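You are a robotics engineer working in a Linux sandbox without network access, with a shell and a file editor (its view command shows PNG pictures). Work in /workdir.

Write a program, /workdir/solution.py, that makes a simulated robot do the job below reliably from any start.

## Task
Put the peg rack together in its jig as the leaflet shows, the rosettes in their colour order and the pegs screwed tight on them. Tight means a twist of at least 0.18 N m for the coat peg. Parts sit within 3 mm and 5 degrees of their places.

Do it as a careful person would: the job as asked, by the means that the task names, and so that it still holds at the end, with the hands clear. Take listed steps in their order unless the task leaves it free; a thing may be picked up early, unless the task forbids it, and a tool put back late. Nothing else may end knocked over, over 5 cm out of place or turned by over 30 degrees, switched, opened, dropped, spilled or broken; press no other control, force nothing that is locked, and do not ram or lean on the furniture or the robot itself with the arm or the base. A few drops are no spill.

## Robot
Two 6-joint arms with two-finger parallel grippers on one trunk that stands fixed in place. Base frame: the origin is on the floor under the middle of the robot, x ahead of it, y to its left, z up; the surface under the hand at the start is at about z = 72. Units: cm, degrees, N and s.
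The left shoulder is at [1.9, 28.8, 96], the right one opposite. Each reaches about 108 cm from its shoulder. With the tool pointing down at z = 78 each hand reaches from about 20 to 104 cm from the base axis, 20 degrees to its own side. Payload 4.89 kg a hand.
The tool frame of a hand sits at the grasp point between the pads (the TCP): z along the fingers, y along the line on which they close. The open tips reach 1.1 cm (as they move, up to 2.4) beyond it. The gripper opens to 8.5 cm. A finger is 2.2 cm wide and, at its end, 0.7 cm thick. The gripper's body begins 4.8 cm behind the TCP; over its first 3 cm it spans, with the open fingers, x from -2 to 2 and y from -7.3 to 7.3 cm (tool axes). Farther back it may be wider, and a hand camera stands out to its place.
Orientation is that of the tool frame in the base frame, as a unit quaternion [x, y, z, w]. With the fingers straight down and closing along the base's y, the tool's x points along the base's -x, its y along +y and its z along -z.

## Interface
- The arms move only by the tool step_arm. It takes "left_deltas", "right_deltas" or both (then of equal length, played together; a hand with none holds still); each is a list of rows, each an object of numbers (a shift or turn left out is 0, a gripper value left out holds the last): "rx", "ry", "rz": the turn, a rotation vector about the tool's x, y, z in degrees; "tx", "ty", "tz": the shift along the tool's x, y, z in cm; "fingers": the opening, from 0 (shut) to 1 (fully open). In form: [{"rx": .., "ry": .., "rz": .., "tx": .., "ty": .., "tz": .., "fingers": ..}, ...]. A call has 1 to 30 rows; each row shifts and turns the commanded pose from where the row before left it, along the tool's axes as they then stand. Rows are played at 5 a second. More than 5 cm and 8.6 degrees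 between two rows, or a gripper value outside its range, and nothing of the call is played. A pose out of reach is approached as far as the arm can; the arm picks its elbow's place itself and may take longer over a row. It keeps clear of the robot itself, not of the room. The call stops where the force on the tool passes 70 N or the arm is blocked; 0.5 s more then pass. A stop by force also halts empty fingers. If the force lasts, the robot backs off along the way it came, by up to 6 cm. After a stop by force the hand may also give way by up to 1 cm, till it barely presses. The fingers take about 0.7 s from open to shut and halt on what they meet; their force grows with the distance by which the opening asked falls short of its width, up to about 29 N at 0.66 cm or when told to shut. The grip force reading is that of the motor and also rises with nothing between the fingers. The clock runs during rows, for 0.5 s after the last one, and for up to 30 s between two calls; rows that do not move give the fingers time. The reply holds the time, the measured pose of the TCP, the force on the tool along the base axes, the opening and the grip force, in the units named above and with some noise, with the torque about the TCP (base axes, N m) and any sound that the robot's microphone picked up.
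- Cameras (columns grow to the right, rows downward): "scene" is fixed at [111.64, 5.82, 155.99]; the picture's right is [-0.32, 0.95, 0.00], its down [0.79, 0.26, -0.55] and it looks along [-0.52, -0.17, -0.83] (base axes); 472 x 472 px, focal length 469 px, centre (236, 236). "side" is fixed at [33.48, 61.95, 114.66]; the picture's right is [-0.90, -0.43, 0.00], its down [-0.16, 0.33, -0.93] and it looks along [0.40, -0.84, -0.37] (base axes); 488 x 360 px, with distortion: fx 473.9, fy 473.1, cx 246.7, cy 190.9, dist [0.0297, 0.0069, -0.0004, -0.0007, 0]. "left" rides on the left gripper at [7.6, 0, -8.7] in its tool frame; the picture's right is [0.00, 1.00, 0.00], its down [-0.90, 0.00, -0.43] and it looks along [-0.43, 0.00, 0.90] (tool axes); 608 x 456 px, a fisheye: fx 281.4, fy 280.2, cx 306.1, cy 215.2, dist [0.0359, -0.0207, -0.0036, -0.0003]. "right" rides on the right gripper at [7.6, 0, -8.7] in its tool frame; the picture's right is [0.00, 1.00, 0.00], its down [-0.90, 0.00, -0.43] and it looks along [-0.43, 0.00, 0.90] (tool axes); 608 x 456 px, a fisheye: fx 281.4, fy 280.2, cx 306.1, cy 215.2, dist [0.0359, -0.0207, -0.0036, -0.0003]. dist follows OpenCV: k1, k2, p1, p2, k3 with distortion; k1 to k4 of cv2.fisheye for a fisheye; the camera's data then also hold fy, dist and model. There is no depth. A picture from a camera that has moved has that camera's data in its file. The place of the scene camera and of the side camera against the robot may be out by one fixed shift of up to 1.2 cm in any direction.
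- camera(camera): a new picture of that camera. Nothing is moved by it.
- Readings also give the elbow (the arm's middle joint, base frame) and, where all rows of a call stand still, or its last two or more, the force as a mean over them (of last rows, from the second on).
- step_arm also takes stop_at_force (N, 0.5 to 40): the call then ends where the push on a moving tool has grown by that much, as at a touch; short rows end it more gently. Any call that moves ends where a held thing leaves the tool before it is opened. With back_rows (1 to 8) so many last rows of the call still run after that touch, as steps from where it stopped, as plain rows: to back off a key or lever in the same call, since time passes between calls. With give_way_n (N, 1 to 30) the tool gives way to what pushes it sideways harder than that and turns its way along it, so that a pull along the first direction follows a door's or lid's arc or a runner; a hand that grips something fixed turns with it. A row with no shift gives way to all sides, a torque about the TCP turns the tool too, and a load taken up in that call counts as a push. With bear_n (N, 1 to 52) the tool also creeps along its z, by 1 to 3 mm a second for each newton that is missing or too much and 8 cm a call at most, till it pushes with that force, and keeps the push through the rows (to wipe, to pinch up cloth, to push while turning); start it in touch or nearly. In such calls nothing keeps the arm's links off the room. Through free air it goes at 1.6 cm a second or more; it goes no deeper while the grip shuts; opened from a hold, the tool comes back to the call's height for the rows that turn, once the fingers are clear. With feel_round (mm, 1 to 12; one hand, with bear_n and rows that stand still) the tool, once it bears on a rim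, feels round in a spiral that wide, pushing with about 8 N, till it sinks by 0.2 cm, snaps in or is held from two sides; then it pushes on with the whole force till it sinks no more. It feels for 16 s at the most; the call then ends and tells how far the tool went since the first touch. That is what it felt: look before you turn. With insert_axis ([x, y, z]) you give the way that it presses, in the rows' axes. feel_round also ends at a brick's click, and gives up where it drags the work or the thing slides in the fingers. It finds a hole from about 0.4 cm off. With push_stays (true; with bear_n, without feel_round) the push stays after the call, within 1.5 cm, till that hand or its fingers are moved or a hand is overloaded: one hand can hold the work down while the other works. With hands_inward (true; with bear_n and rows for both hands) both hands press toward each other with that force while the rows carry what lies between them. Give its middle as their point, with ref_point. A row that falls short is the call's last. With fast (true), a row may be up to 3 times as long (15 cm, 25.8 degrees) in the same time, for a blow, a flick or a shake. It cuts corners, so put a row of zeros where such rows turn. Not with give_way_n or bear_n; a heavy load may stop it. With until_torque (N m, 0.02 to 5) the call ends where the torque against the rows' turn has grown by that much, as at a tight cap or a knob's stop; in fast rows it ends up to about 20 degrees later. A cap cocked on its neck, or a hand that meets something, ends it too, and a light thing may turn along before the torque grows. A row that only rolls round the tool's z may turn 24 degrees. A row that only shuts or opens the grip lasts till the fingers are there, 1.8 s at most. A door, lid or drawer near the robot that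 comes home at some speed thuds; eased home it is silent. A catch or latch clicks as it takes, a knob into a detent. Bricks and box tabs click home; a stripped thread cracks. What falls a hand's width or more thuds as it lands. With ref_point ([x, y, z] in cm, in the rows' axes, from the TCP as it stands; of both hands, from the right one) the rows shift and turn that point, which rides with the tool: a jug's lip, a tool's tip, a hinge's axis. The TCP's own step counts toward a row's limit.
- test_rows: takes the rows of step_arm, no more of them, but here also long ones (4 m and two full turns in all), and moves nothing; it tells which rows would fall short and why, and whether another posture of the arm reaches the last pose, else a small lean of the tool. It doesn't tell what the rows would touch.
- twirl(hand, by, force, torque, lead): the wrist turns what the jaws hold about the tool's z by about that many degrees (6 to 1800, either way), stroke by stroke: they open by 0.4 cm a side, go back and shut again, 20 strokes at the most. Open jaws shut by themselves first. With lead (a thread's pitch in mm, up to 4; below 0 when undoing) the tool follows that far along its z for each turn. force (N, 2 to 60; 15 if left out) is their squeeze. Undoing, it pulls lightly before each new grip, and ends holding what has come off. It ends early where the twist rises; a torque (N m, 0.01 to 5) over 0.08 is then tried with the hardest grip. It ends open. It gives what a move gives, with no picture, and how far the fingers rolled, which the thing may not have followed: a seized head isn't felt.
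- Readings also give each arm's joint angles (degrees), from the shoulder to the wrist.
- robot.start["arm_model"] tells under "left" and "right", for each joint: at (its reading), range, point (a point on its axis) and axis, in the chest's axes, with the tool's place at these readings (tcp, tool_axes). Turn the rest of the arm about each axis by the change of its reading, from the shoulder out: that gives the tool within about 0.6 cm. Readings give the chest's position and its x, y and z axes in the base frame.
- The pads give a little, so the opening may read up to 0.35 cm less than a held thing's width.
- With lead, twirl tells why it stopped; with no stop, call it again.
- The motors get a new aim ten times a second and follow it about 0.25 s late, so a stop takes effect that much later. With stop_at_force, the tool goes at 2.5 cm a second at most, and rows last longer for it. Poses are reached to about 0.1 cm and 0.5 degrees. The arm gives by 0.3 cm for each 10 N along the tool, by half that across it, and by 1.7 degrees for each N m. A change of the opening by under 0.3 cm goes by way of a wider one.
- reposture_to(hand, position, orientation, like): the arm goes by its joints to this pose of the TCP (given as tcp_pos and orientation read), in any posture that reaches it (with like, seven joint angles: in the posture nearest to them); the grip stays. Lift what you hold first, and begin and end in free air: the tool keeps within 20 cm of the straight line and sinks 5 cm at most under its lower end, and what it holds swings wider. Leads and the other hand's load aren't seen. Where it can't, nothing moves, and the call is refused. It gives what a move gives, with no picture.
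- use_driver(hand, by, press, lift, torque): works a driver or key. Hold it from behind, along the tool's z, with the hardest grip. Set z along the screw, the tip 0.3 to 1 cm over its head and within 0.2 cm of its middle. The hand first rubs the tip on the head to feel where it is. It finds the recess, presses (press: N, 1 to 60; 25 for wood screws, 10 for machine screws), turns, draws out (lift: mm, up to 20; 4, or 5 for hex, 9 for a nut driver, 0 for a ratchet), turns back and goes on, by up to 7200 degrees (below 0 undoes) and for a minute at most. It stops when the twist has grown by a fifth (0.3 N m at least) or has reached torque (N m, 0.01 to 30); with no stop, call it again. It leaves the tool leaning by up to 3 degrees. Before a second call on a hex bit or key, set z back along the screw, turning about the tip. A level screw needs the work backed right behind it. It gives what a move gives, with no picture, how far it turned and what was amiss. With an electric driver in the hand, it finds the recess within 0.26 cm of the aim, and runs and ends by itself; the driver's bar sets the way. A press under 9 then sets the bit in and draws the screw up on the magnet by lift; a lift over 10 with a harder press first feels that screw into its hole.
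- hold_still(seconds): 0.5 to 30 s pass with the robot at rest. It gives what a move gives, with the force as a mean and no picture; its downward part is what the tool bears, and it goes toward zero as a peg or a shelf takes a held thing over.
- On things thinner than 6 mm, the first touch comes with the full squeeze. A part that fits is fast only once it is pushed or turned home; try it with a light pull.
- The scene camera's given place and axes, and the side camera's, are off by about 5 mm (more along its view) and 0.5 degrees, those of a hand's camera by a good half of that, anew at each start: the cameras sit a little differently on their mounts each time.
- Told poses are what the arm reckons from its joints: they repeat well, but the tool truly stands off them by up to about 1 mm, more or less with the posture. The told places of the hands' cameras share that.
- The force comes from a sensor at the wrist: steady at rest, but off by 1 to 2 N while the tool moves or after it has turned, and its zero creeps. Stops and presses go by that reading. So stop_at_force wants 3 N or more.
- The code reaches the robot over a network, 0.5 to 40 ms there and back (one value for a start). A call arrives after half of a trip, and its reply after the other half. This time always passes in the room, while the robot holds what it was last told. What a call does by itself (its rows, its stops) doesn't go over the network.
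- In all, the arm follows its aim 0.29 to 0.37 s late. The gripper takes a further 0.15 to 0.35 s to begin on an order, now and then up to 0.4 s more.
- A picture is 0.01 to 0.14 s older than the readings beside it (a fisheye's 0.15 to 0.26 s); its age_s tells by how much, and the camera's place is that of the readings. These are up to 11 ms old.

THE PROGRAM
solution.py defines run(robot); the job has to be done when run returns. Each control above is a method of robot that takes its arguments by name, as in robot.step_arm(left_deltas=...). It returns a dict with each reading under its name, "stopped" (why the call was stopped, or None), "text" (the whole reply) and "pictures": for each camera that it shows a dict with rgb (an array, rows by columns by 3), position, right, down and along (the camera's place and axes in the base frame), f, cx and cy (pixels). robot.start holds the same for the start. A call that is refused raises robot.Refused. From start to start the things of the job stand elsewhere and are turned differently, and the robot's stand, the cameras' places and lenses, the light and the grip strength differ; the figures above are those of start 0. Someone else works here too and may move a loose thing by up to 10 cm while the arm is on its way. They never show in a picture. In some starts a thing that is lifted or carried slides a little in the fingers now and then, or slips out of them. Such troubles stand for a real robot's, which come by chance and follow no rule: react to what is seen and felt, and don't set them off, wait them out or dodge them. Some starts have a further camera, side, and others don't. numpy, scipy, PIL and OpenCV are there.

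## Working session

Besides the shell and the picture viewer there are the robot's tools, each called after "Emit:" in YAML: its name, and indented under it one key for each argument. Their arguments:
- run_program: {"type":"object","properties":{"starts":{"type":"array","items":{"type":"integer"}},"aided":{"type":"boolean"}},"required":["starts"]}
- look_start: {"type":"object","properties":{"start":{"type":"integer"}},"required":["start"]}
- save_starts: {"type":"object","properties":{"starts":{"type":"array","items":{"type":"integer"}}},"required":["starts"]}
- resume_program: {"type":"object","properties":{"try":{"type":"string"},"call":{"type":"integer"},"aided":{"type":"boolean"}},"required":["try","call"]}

Start 0 reads:
clock: 0.0
left_tcp_pos: [54.57, 12.96, 107.58]
left_orientation: [0.0, 1.0, 0.0, 0.0]
left_contact_force: [0.0, 0.0, 0.0]
left_moment: [0.0, 0.0, 0.0]
left_grip_width: 8.51
left_gripper_force: 0.1
left_joint angles: [17.2, 8.5, 0.0, 90.7, 99.2, 90.0, 17.2]
left_elbow: [11.8, 39.5, 138.0]
right_tcp_pos: [61.4, -24.48, 99.41]
right_orientation: [0.001, 1.0, 0.0, 0.0]
right_contact_force: [0.0, 0.0, 0.0]
right_moment: [0.0, 0.0, 0.0]
right_grip_width: 8.51
right_gripper_force: 0.0
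right_joint angles: [4.2, 13.4, 0.0, 97.2, 110.5, 90.0, 4.3]
right_elbow: [15.72, -40.58, 137.4]
chest position: [-0.02, -0.01, 96.0]
chest axes: [[1.0, -0.0002, 0.0], [0.0002, 1.0, 0.0], [0.0, 0.0, 1.0]]
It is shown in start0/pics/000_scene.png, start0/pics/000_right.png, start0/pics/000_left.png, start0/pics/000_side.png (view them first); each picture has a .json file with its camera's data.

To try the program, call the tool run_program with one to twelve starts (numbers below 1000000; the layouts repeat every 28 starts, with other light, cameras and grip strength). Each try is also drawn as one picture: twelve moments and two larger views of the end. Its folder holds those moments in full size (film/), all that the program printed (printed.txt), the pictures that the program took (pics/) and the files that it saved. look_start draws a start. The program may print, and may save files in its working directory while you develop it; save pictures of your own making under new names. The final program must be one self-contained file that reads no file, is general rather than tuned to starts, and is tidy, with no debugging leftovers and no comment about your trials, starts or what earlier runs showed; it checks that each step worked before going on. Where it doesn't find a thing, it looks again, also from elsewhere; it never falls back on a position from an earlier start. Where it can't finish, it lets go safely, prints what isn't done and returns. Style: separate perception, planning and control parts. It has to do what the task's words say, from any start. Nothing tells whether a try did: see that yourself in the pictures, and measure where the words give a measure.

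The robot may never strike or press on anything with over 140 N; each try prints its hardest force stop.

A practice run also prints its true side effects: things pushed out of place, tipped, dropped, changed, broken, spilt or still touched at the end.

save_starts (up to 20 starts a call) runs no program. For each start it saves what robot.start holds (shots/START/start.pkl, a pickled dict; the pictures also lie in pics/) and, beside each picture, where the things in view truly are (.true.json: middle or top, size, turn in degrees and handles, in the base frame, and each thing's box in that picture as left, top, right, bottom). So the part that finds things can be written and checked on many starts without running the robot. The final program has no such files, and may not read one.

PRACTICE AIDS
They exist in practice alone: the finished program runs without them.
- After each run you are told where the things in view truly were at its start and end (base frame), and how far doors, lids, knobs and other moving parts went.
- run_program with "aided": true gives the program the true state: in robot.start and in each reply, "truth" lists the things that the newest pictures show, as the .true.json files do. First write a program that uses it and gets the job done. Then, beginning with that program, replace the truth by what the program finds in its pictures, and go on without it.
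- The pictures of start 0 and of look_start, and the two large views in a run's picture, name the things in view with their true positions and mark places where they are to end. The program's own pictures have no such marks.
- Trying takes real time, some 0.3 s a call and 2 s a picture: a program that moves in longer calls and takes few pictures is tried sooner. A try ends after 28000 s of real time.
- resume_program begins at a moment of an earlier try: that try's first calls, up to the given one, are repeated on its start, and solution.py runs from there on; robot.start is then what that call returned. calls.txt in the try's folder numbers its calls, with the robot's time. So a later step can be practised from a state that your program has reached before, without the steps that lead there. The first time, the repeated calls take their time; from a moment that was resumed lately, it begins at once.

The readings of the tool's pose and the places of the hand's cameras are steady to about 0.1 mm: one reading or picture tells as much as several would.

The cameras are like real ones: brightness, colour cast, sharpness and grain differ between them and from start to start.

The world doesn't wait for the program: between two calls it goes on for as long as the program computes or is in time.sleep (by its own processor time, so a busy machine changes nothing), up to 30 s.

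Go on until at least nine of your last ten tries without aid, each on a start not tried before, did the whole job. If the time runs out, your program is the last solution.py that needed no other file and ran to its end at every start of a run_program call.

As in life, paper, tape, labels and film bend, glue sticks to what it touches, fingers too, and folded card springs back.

```bash
cd /workdir && ls -laR . | head -50 && cat start0/pics/*.json; nproc; free -g; python3 -V
```

```text
.:
total 16
drwxr-xr-x  4 agent agent 4096 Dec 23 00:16 .
drwxr-xr-x 22 root  root  4096 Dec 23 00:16 ..
drwxr-xr-x  2 agent agent 4096 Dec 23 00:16 pics
drwxr-xr-x  3 agent agent 4096 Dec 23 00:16 start0

./pics:
total 8
drwxr-xr-x 2 agent agent 4096 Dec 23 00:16 .
drwxr-xr-x 4 agent agent 4096 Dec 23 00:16 ..

./start0:
total 12
drwxr-xr-x 3 agent agent 4096 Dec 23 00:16 .
drwxr-xr-x 4 agent agent 4096 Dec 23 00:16 ..
drwxr-xr-x 2 agent agent 4096 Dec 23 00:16 pics

./start0/pics:
total 1368
drwxr-xr-x 2 agent agent   4096 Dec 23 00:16 .
drwxr-xr-x 3 agent agent   4096 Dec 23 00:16 ..
-rw-r--r-- 1 agent agent    273 Jan  1  1970 000_left.json
-rw-r--r-- 1 agent agent 429693 Jan  1  1970 000_left.png
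-rw-r--r-- 1 agent agent    274 Jan  1  1970 000_right.json
-rw-r--r-- 1 agent agent 333957 Jan  1  1970 000_right.png
-rw-r--r-- 1 agent agent    194 Jan  1  1970 000_scene.json
-rw-r--r-- 1 agent agent 343910 Jan  1  1970 000_scene.png
-rw-r--r-- 1 agent agent    276 Jan  1  1970 000_side.json
-rw-r--r-- 1 agent agent 265287 Jan  1  1970 000_side.png
{"position": [46.91, 12.96, 116.26], "right": [0.0007, 1.0, -0.0002], "down": [0.9027, -0.0006, 0.4303], "along": [0.4303, -0.0005, -0.9027], "f": 281.4, "cx": 306.1, "cy": 215.2, "fy": 280.2, "dist": [0.0359, -0.0207, -0.0036, -0.0003], "model": "fisheye", "age_s": 0.227}{"position": [53.74, -24.51, 108.11], "right": [0.0023, 1.0, -0.0006], "down": [0.9027, -0.0018, 0.4304], "along": [0.4304, -0.0016, -0.9027], "f": 281.4, "cx": 306.1, "cy": 215.2, "fy": 280.2, "dist": [0.0359, -0.0207, -0.0036, -0.0003], "model": "fisheye", "age_s": 0.237}{"position": [111.64, 5.82, 155.99], "right": [-0.3167, 0.9485, 0.0], "down": [0.792, 0.2644, -0.5503], "along": [-0.522, -0.1743, -0.8349], "f": 468.6, "cx": 236.0, "cy": 236.0, "age_s": 0.045}{"position": [33.48, 61.95, 114.66], "right": [-0.9045, -0.4266, 0.0], "down": [-0.1575, 0.3339, -0.9294], "along": [0.3964, -0.8406, -0.3692], "f": 473.9, "cx": 246.7, "cy": 190.9, "fy": 473.1, "dist": [0.0297, 0.0069, -0.0004, -0.0007, 0], "model": "radial", "age_s": 0.028}2
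               total        used        free      shared  buff/cache   available
Mem:               3           0           3           0           0           3
Swap:              0           0           0
Python 3.13.15
```

View /workdir/start0/pics/000_scene.png

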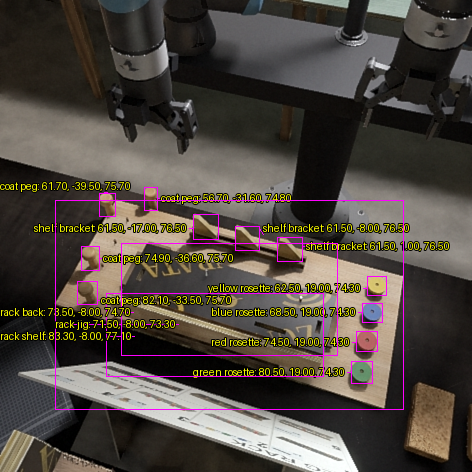

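View /workdir/start0/pics/000_right.png

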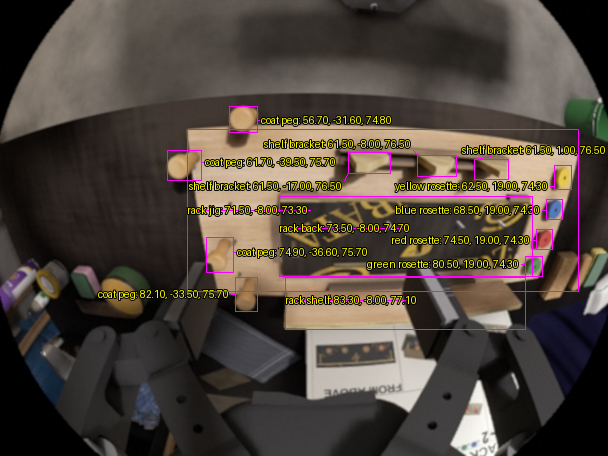

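View /workdir/start0/pics/000_left.png

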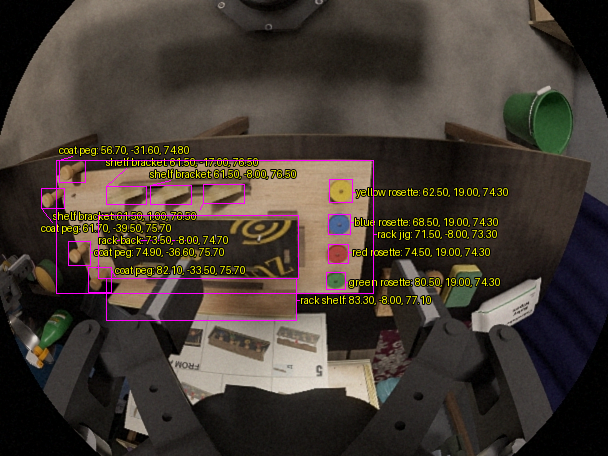

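View /workdir/start0/pics/000_side.png

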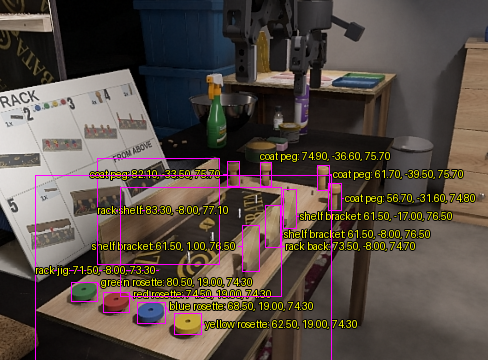

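Emit:
save_starts:
  starts: [0,1,2,3,4,5,6,7,8,9,10,11,12,13,14,15,16,17,18,19]

```text
shots/0: start.pkl, pics/000_scene.true.json, pics/000_right.true.json, pics/000_left.true.json, pics/000_side.true.json
shots/1: start.pkl, pics/000_scene.true.json, pics/000_right.true.json, pics/000_left.true.json, pics/000_side.true.json
shots/2: start.pkl, pics/000_scene.true.json, pics/000_right.true.json, pics/000_left.true.json, pics/000_side.true.json
shots/3: start.pkl, pics/000_scene.true.json, pics/000_right.true.json, pics/000_left.true.json, pics/000_side.true.json
shots/4: start.pkl, pics/000_scene.true.json, pics/000_right.true.json, pics/000_left.true.json, pics/000_side.true.json
shots/5: start.pkl, pics/000_scene.true.json, pics/000_right.true.json, pics/000_left.true.json, pics/000_side.true.json
shots/6: start.pkl, pics/000_scene.true.json, pics/000_right.true.json, pics/000_left.true.json, pics/000_side.true.json
shots/7: start.pkl, pics/000_scene.true.json, pics/000_right.true.json, pics/000_left.true.json, pics/000_side.true.json
shots/8: start.pkl, pics/000_scene.true.json, pics/000_right.true.json, pics/000_left.true.json, pics/000_side.true.json
shots/9: start.pkl, pics/000_scene.true.json, pics/000_right.true.json, pics/000_left.true.json, pics/000_side.true.json
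shots/10: start.pkl, pics/000_scene.true.json, pics/000_right.true.json, pics/000_left.true.json, pics/000_side.true.json
shots/11: start.pkl, pics/000_scene.true.json, pics/000_right.true.json, pics/000_left.true.json, pics/000_side.true.json
shots/12: start.pkl, pics/000_scene.true.json, pics/000_right.true.json, pics/000_left.true.json, pics/000_side.true.json
shots/13: start.pkl, pics/000_scene.true.json, pics/000_right.true.json, pics/000_left.true.json, pics/000_side.true.json
shots/14: start.pkl, pics/000_scene.true.json, pics/000_right.true.json, pics/000_left.true.json, pics/000_side.true.json
shots/15: start.pkl, pics/000_scene.true.json, pics/000_right.true.json, pics/000_left.true.json, pics/000_side.true.json
shots/16: start.pkl, pics/000_scene.true.json, pics/000_right.true.json, pics/000_left.true.json, pics/000_side.true.json
shots/17: start.pkl, pics/000_scene.true.json, pics/000_right.true.json, pics/000_left.true.json, pics/000_side.true.json
shots/18: start.pkl, pics/000_scene.true.json, pics/000_right.true.json, pics/000_left.true.json, pics/000_side.true.json
shots/19: start.pkl, pics/000_scene.true.json, pics/000_right.true.json, pics/000_left.true.json, pics/000_side.true.json
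```

Emit:
save_starts:
  starts: [20,21,22,23,24,25,26,27]

```text
shots/20: start.pkl, pics/000_scene.true.json, pics/000_right.true.json, pics/000_left.true.json, pics/000_side.true.json
shots/21: start.pkl, pics/000_scene.true.json, pics/000_right.true.json, pics/000_left.true.json, pics/000_side.true.json
shots/22: start.pkl, pics/000_scene.true.json, pics/000_right.true.json, pics/000_left.true.json, pics/000_side.true.json
shots/23: start.pkl, pics/000_scene.true.json, pics/000_right.true.json, pics/000_left.true.json, pics/000_side.true.json
shots/24: start.pkl, pics/000_scene.true.json, pics/000_right.true.json, pics/000_left.true.json, pics/000_side.true.json
shots/25: start.pkl, pics/000_scene.true.json, pics/000_right.true.json, pics/000_left.true.json, pics/000_side.true.json
shots/26: start.pkl, pics/000_scene.true.json, pics/000_right.true.json, pics/000_left.true.json, pics/000_side.true.json
shots/27: start.pkl, pics/000_scene.true.json, pics/000_right.true.json, pics/000_left.true.json, pics/000_side.true.json
```

```bash
cd /workdir && ls -R shots/0; cat shots/0/pics/000_scene.true.json; echo; python3 -c "
import pickle
d=pickle.load(open('shots/0/start.pkl','rb'))
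for k,v in d.items():
    if k=='pictures':
        for c,p in v.items(): print(c,{a:(b if a!='rgb' else b.shape) for a,b in p.items()})
    else: print(k,v)
"; pip list 2>/dev/null
```

```text
shots/0:
pics
start.pkl

shots/0/pics:
000_left.json
000_left.png
000_left.true.json
000_right.json
000_right.png
000_right.true.json
000_scene.json
000_scene.png
000_scene.true.json
000_side.json
000_side.png
000_side.true.json
{"time_s": 0.0, "things": [{"name": "red rosette", "centre": [74.5, 19.0, 74.3], "size": [3.6, 3.6, 0.8], "yaw": -90.0, "tilt": 0, "foot_top_z": [73.9, 74.7], "box": [356, 331, 377, 351]}, {"name": "yellow rosette", "centre": [62.5, 19.0, 74.3], "size": [3.6, 3.6, 0.8], "yaw": -90.0, "tilt": 0, "foot_top_z": [73.9, 74.7], "box": [367, 276, 386, 295]}, {"name": "green rosette", "centre": [80.5, 19.0, 74.3], "size": [3.6, 3.6, 0.8], "yaw": -90.0, "tilt": 0, "foot_top_z": [73.9, 74.7], "box": [351, 361, 372, 383]}, {"name": "blue rosette", "centre": [68.5, 19.0, 74.3], "size": [3.6, 3.6, 0.8], "yaw": -90.0, "tilt": 0, "foot_top_z": [73.9, 74.7], "box": [362, 303, 382, 322]}, {"name": "shelf bracket", "centre": [61.5, 1.0, 76.5], "size": [4.8, 0.9, 7.2], "yaw": -90.0, "tilt": 0, "foot_top_z": [72.9, 80.1], "box": [277, 237, 302, 261]}, {"name": "shelf bracket", "centre": [61.5, -8.0, 76.5], "size": [4.8, 0.9, 7.2], "yaw": -90.0, "tilt": 0, "foot_top_z": [72.9, 80.1], "box": [235, 226, 259, 250]}, {"name": "shelf bracket", "centre": [61.5, -17.0, 76.5], "size": [4.8, 0.9, 7.2], "yaw": -90.0, "tilt": 0, "foot_top_z": [72.9, 80.1], "box": [193, 214, 218, 239]}, {"name": "rack shelf", "centre": [83.3, -8.0, 77.1], "size": [39.0, 0.9, 8.4], "yaw": -90.0, "tilt": 0, "foot_top_z": [72.9, 81.3], "box": [106, 293, 323, 376]}, {"name": "coat peg", "centre": [61.7, -39.5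, 75.7], "size": [2.8, 2.8, 5.6], "yaw": 100.0, "tilt": 0, "foot_top_z": [72.9, 78.5], "box": [99, 193, 115, 216]}, {"name": "coat peg", "centre": [74.9, -36.6, 75.7], "size": [2.8, 2.8, 5.6], "yaw": -34.0, "tilt": 0, "foot_top_z": [72.9, 78.5], "box": [81, 246, 99, 270]}, {"name": "coat peg", "centre": [56.7, -31.6, 74.8], "size": [2.8, 2.8, 5.6], "yaw": 90.0, "tilt": 0, "foot_top_z": [72.0, 77.6], "box": [144, 187, 157, 210]}, {"name": "coat peg", "centre": [82.1, -33.5, 75.7], "size": [2.8, 2.8, 5.6], "yaw": -86.0, "tilt": 0, "foot_top_z": [72.9, 78.5], "box": [77, 281, 97, 304]}, {"name": "rack back", "centre": [73.5, -8.0, 74.7], "size": [40.0, 12.0, 3.6], "yaw": -90.0, "tilt": 0, "foot_top_z": [72.9, 76.5], "box": [121, 243, 337, 355]}, {"name": "rack jig", "centre": [71.5, -8.0, 73.3], "size": [64.0, 27.0, 2.7], "yaw": -90.0, "tilt": 0, "foot_top_z": [72.0, 74.7], "box": [55, 200, 403, 409]}]}
stopped None
text clock: 0.0
left_tcp_pos: [54.57, 12.96, 107.58]
left_orientation: [0.0, 1.0, 0.0, 0.0]
left_contact_force: [0.0, 0.0, 0.0]
left_moment: [0.0, 0.0, 0.0]
left_grip_width: 8.51
left_gripper_force: 0.1
left_joint angles: [17.2, 8.5, 0.0, 90.7, 99.2, 90.0, 17.2]
left_elbow: [11.8, 39.5, 138.0]
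right_tcp_pos: [61.4, -24.48, 99.41]
right_orientation: [0.001, 1.0, 0.0, 0.0]
right_contact_force: [0.0, 0.0, 0.0]
right_moment: [0.0, 0.0, 0.0]
right_grip_width: 8.51
right_gripper_force: 0.0
right_joint angles: [4.2, 13.4, 0.0, 97.2, 110.5, 90.0, 4.3]
right_elbow: [15.72, -40.58, 137.4]
chest position: [-0.02, -0.01, 96.0]
chest axes: [[1.0, -0.0002, 0.0], [0.0002, 1.0, 0.0], [0.0, 0.0, 1.0]]
clock 0.0
left_tcp_pos [54.57, 12.96, 107.58]
left_orientation [0.0, 1.0, 0.0, 0.0]
left_contact_force [0.0, 0.0, 0.0]
left_moment [0.0, 0.0, 0.0]
left_grip_width 8.51
left_gripper_force 0.1
left_joint angles [17.2, 8.5, 0.0, 90.7, 99.2, 90.0, 17.2]
left_elbow [11.8, 39.5, 138.0]
right_tcp_pos [61.4, -24.48, 99.41]
right_orientation [0.001, 1.0, 0.0, 0.0]
right_contact_force [0.0, 0.0, 0.0]
right_moment [0.0, 0.0, 0.0]
right_grip_width 8.51
right_gripper_force 0.0
right_joint angles [4.2, 13.4, 0.0, 97.2, 110.5, 90.0, 4.3]
right_elbow [15.72, -40.58, 137.4]
chest position [-0.02, -0.01, 96.0]
chest axes [[1.0, -0.0002, 0.0], [0.0002, 1.0, 0.0], [0.0, 0.0, 1.0]]
scene {'position': array([111.64,   5.82, 155.99]), 'right': array([-0.3167,  0.9485,  0.    ]), 'down': array([ 0.792 ,  0.2644, -0.5503]), 'along': array([-0.522 , -0.1743, -0.8349]), 'f': 468.6, 'cx': 236.0, 'cy': 236.0, 'age_s': 0.045, 'rgb': (472, 472, 3)}
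right {'position': array([ 53.74, -24.51, 108.11]), 'right': array([ 2.3e-03,  1.0e+00, -6.0e-04]), 'down': array([ 0.9027, -0.0018,  0.4304]), 'along': array([ 0.4304, -0.0016, -0.9027]), 'f': 281.4, 'cx': 306.1, 'cy': 215.2, 'fy': 280.2, 'dist': array([ 0.0359, -0.0207, -0.0036, -0.0003]), 'model': 'fisheye', 'age_s': 0.237, 'rgb': (456, 608, 3)}
left {'position': array([ 46.91,  12.96, 116.26]), 'right': array([ 7.e-04,  1.e+00, -2.e-04]), 'down': array([ 9.027e-01, -6.000e-04,  4.303e-01]), 'along': array([ 4.303e-01, -5.000e-04, -9.027e-01]), 'f': 281.4, 'cx': 306.1, 'cy': 215.2, 'fy': 280.2, 'dist': array([ 0.0359, -0.0207, -0.0036, -0.0003]), 'model': 'fisheye', 'age_s': 0.227, 'rgb': (456, 608, 3)}
side {'position': array([ 33.48,  61.95, 114.66]), 'right': array([-0.9045, -0.4266,  0.    ]), 'down': array([-0.1575,  0.3339, -0.9294]), 'along': array([ 0.3964, -0.8406, -0.3692]), 'f': 473.9, 'cx': 246.7, 'cy': 190.9, 'fy': 473.1, 'dist': array([ 0.0297,  0.0069, -0.0004, -0.0007,  0.    ]), 'model': 'radial', 'age_s': 0.028, 'rgb': (360, 488, 3)}
arm_model {'left': {'at': [17.17, 8.45, 0.0, 90.73, 99.22, 89.99, 17.18], 'range': [[-170.0, 170.0], [-95.0, 112.0], [0.0, 0.0], [2.0, 164.0], [-66.0, 273.0], [-170.0, 170.0], [-175.0, 175.0]], 'point': [[6.0, 42.0, 0.0], [1.93, 28.81, 0.0], [1.93, 28.81, 0.0], [11.76, 39.49, 42.04], [48.74, 28.06, 35.78], [44.99, 15.93, 35.78], [54.54, 12.97, 25.78]], 'axis': [[0.0, 0.0, -1.0], [0.2952, 0.9554, 0.0], [0.0, 0.0, 0.0], [0.2952, 0.9554, 0.0], [-0.2952, -0.9554, 0.0], [0.9554, -0.2952, 0.0005], [-0.0004, 0.0004, 1.0]], 'slides': [False, False, False, False, False, False, False], 'tcp': [54.55, 12.97, 11.58], 'tool_axes': [[-1.0, -0.0001, -0.0004], [-0.0001, 1.0, -0.0004], [0.0004, -0.0004, -1.0]]}, 'right': {'at': [4.24, 13.36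, 0.0, 97.15, 110.54, 90.04, 4.35], 'range': [[-170.0, 170.0], [-95.0, 112.0], [0.0, 0.0], [2.0, 164.0], [-66.0, 273.0], [-170.0, 170.0], [-175.0, 175.0]], 'point': [[6.0, -42.0, 0.0], [4.98, -28.24, 0.0], [4.98, -28.24, 0.0], [15.74, -40.58, 41.35], [52.35, -37.86, 27.62], [51.41, -25.19, 27.62], [61.39, -24.46, 17.62]], 'axis': [[0.0, 0.0, 1.0], [-0.074, 0.9973, 0.0], [0.0, 0.0, 0.0], [-0.074, 0.9973, 0.0], [0.074, -0.9973, 0.0], [-0.9973, -0.074, -0.0005], [0.0005, -0.0007, -1.0]], 'slides': [False, False, False, False, False, False, False], 'tcp': [61.4, -24.47, 3.42], 'tool_axes': [[-1.0, 0.0018, -0.0005], [0.0018, 1.0, -0.0007], [0.0005, -0.0007, -1.0]]}}
```

```bash
cd /workdir && python3 -c "
import cv2,scipy,numpy;print(cv2.__version__,scipy.__version__,numpy.__version__)
try:
    import torch; print('torch')
except Exception as e: print(e)
try:
    import sklearn; print('sk')
except Exception as e: print(e)
try:
    import matplotlib; print('mpl')
except Exception as e: print(e)
"; which gcc cc g++ clang; mkdir -p tmp; cat > tools.py <<'E'
import cv2, numpy as np, pickle, json, glob, os
def up(path, s, out, box=None):
    im=cv2.imread(path)
    if box: im=im[box[1]:box[3],box[0]:box[2]]
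    cv2.imwrite(out, cv2.resize(im,None,fx=s,fy=s,interpolation=cv2.INTER_CUBIC))
def sheet(paths, out, cols=4, w=480, labels=None):
    ims=[]
    for i,p in enumerate(paths):
        im=cv2.imread(p) if isinstance(p,str) else p
        s=w/im.shape[1]
        im=cv2.resize(im,None,fx=s,fy=s,interpolation=cv2.INTER_AREA if s<1 else cv2.INTER_CUBIC)
        if labels: cv2.putText(im,str(labels[i]),(5,20),0,0.7,(0,255,255),2)
        ims.append(im)
    h=max(i.shape[0] for i in ims)
    rows=(len(ims)+cols-1)//cols
    S=np.zeros((rows*h,cols*w,3),np.uint8)
    for i,im in enumerate(ims):
        S[(i//cols)*h:(i//cols)*h+im.shape[0],(i%cols)*w:(i%cols)*w+min(w,im.shape[1])]=im[:,:w]
    cv2.imwrite(out,S)
E
python3 -c "
from tools import *
up('shots/0/pics/000_side.png',3,'tmp/a.png')
up('shots/0/pics/000_scene.png',3,'tmp/b.png',(0,150,472,472))
up('shots/0/pics/000_right.png',3,'tmp/c.png',(150,80,608,456))
"
```

```text
4.12.0 1.16.1 2.3.5
No module named 'torch'
No module named 'sklearn'
No module named 'matplotlib'which: no gcc in (/usr/local/sbin:/usr/local/bin:/usr/sbin:/usr/bin:/sbin:/bin)
which: no cc in (/usr/local/sbin:/usr/local/bin:/usr/sbin:/usr/bin:/sbin:/bin)
which: no g++ in (/usr/local/sbin:/usr/local/bin:/usr/sbin:/usr/bin:/sbin:/bin)
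which: no clang in (/usr/local/sbin:/usr/local/bin:/usr/sbin:/usr/bin:/sbin:/bin)
```

View /workdir/tmp/a.png

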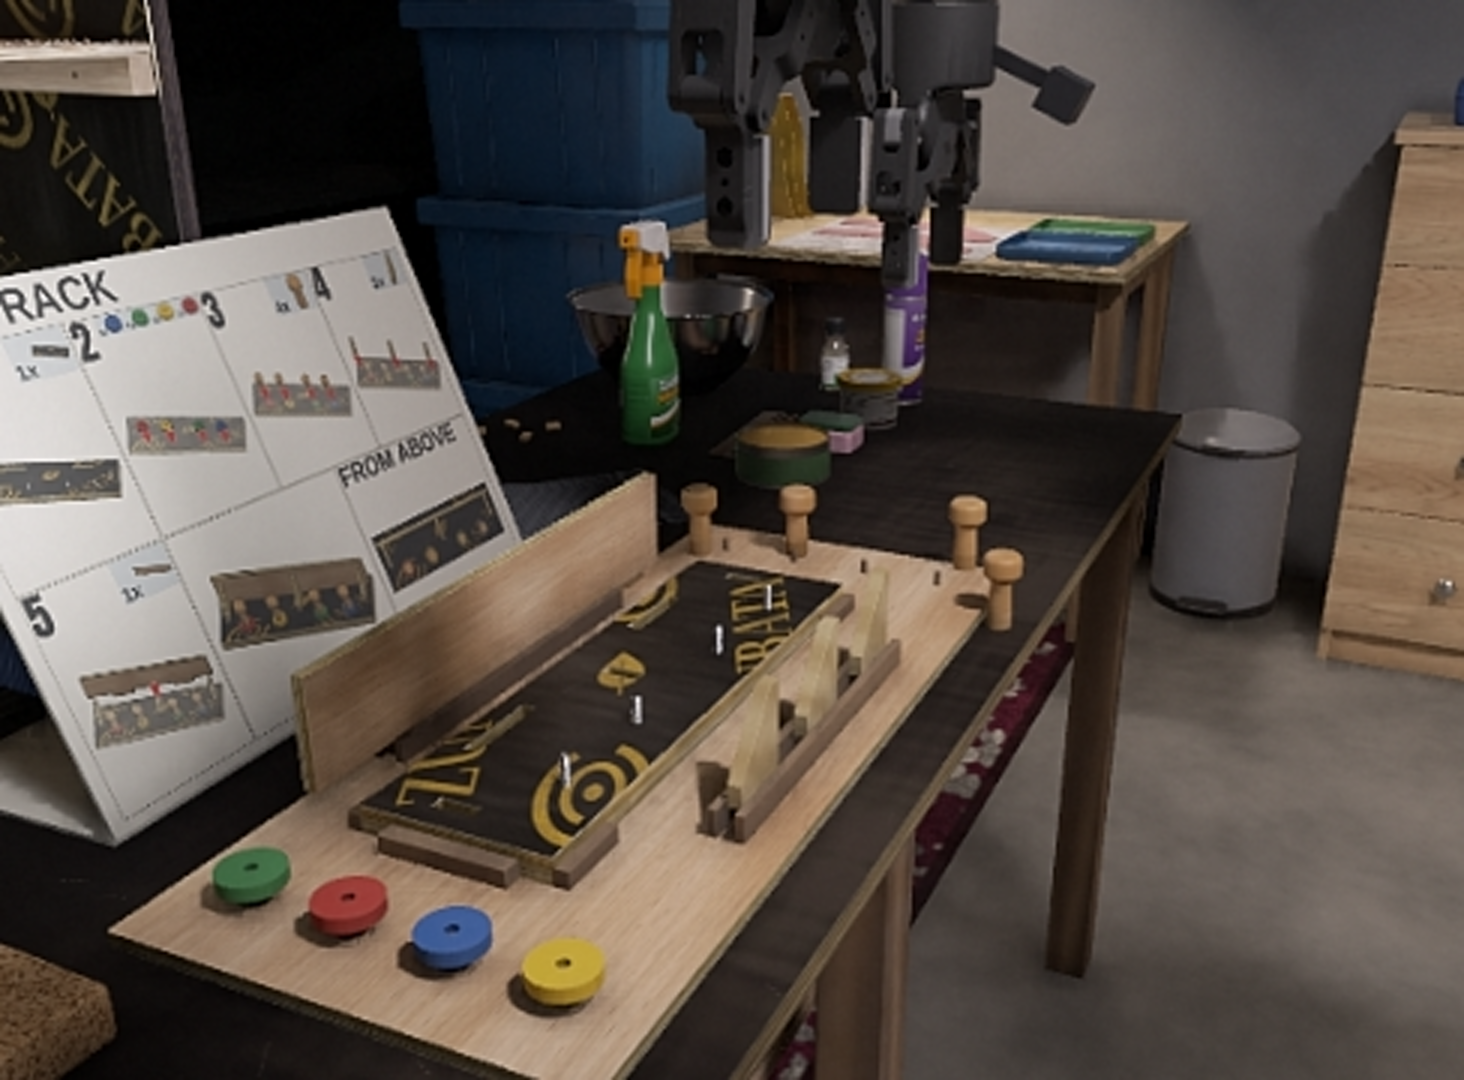

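View /workdir/tmp/b.png

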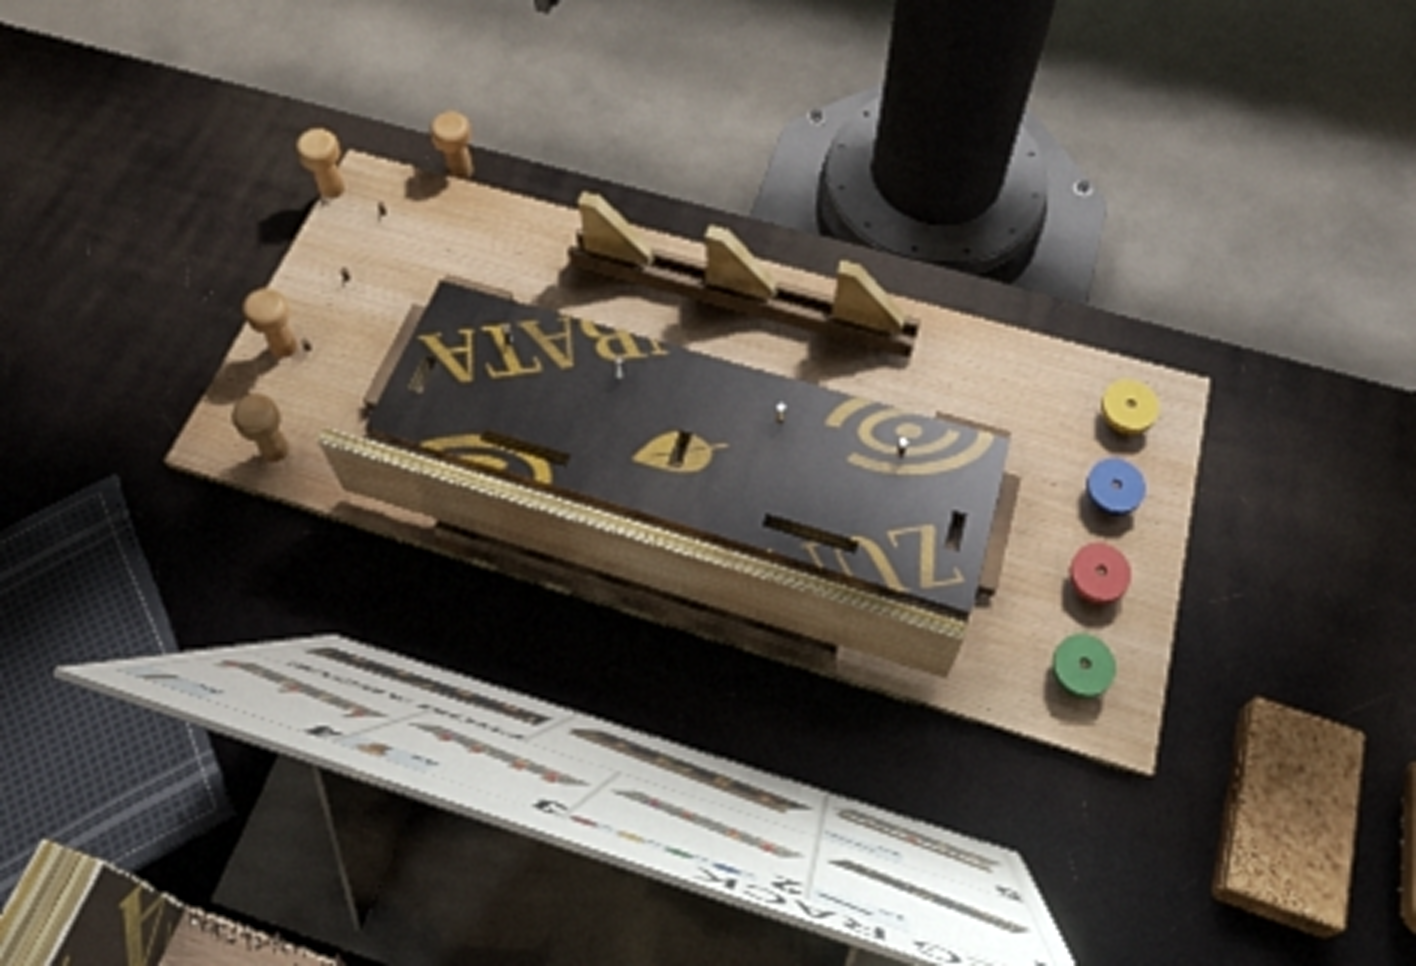

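View /workdir/tmp/c.png

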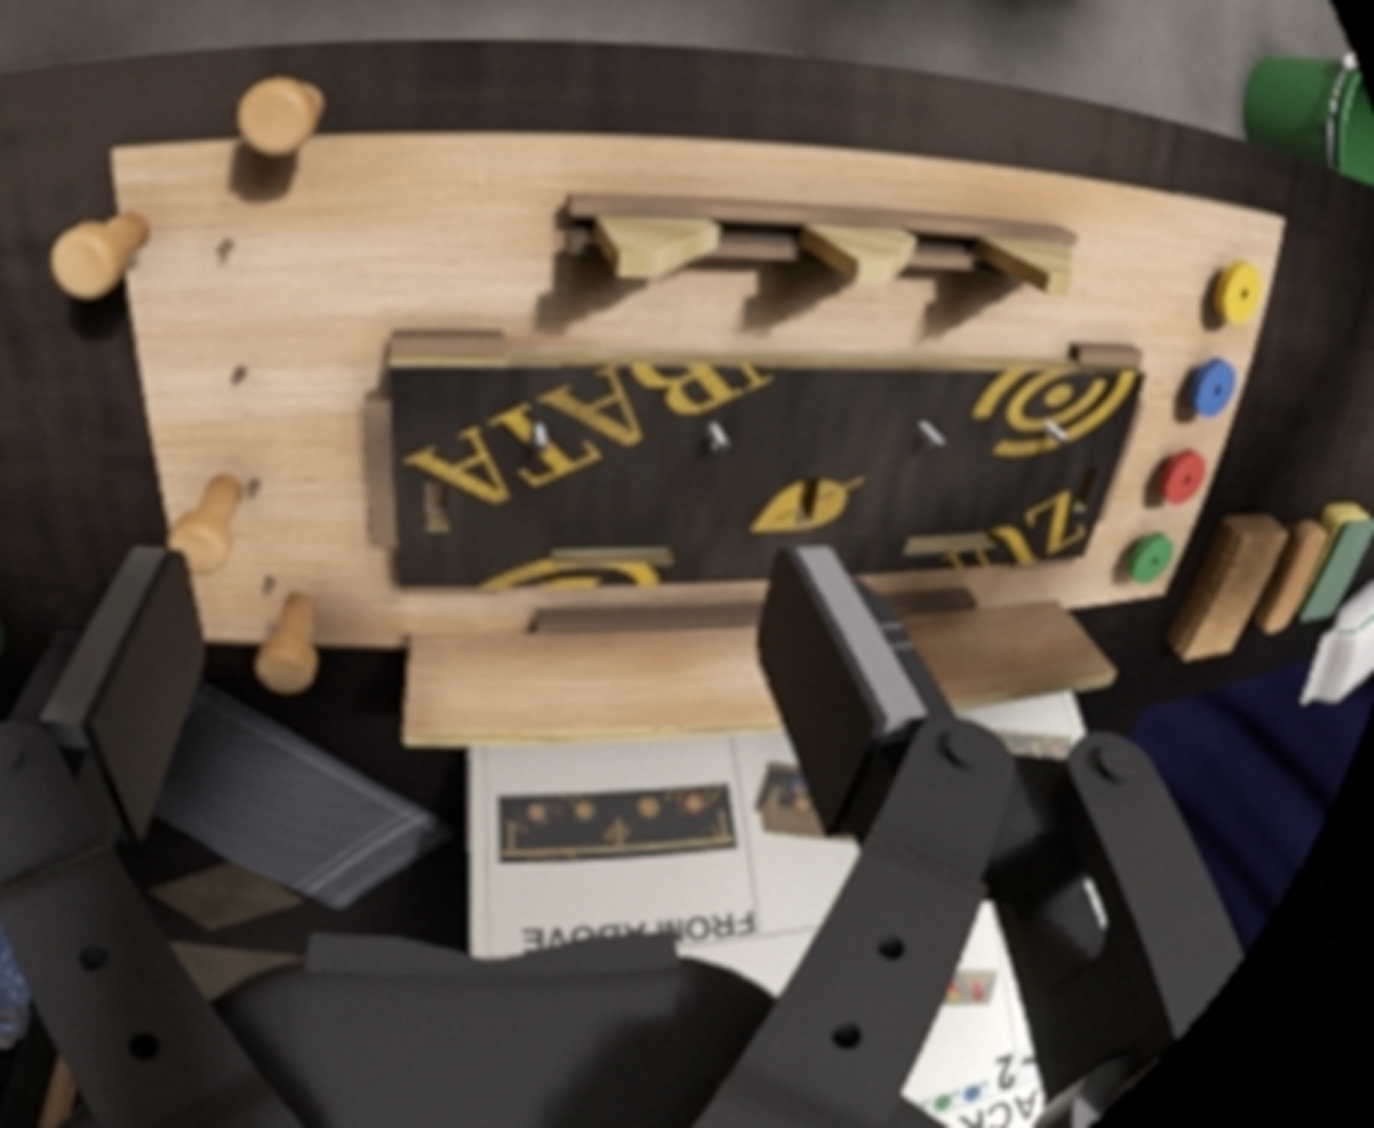

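```bash
cd /workdir && python3 -c "
from tools import *
sheet([f'shots/{i}/pics/000_scene.png' for i in range(0,12)],'tmp/a.png',4,472,list(range(0,12)))
sheet([f'shots/{i}/pics/000_scene.png' for i in range(12,28)],'tmp/b.png',4,472,list(range(12,28)))
for i in range(28):
    T={}
    for c in ['scene','left','right','side']:
        for t in json.load(open(f'shots/{i}/pics/000_{c}.true.json'))['things']:
            T[(t['name'],tuple(t['centre']))]=t
    jig=[t for t in T.values() if t['name']=='rack jig'][0]
    d=pickle.load(open(f'shots/{i}/start.pkl','rb'))
    print(i,'jig',jig['centre'],jig['size'],jig['yaw'],list(d['pictures']), d['left_tcp_pos'],d['right_tcp_pos'],len(T))
"
```

```text
0 jig [71.5, -8.0, 73.3] [64.0, 27.0, 2.7] -90.0 ['scene', 'right', 'left', 'side'] [54.57, 12.96, 107.58] [61.4, -24.48, 99.41] 14
1 jig [76.5, 7.0, 73.3] [64.0, 27.0, 2.7] -90.0 ['scene', 'right', 'left', 'side'] [63.02, 43.12, 107.52] [64.56, -23.72, 101.53] 16
2 jig [76.5, 2.0, 73.3] [64.0, 27.0, 2.7] -90.0 ['scene', 'right', 'left', 'side'] [61.03, 36.97, 106.37] [54.33, -24.18, 99.25] 16
3 jig [81.5, 2.0, 73.3] [64.0, 27.0, 2.7] -90.0 ['scene', 'right', 'left', 'side'] [62.01, 28.54, 101.16] [59.08, -19.53, 98.24] 15
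4 jig [76.5, 2.0, 73.3] [64.0, 27.0, 2.7] -90.0 ['scene', 'right', 'left', 'side'] [52.26, 29.54, 104.14] [66.32, -22.76, 98.68] 15
5 jig [71.5, -3.0, 73.3] [64.0, 27.0, 2.7] -90.0 ['scene', 'right', 'left', 'side'] [53.6, 16.37, 103.12] [62.67, -26.32, 104.53] 14
6 jig [61.5, 7.0, 73.3] [64.0, 27.0, 2.7] -90.0 ['scene', 'right', 'left', 'side'] [51.81, 38.56, 102.96] [53.46, -16.82, 98.45] 16Traceback (most recent call last):
  File "<string>", line 10, in <module>
    jig=[t for t in T.values() if t['name']=='rack jig'][0]
        ~~~~~~~~~~~~~~~~~~~~~~~~~~~~~~~~~~~~~~~~~~~~~~~~^^^
IndexError: list index out of range
```

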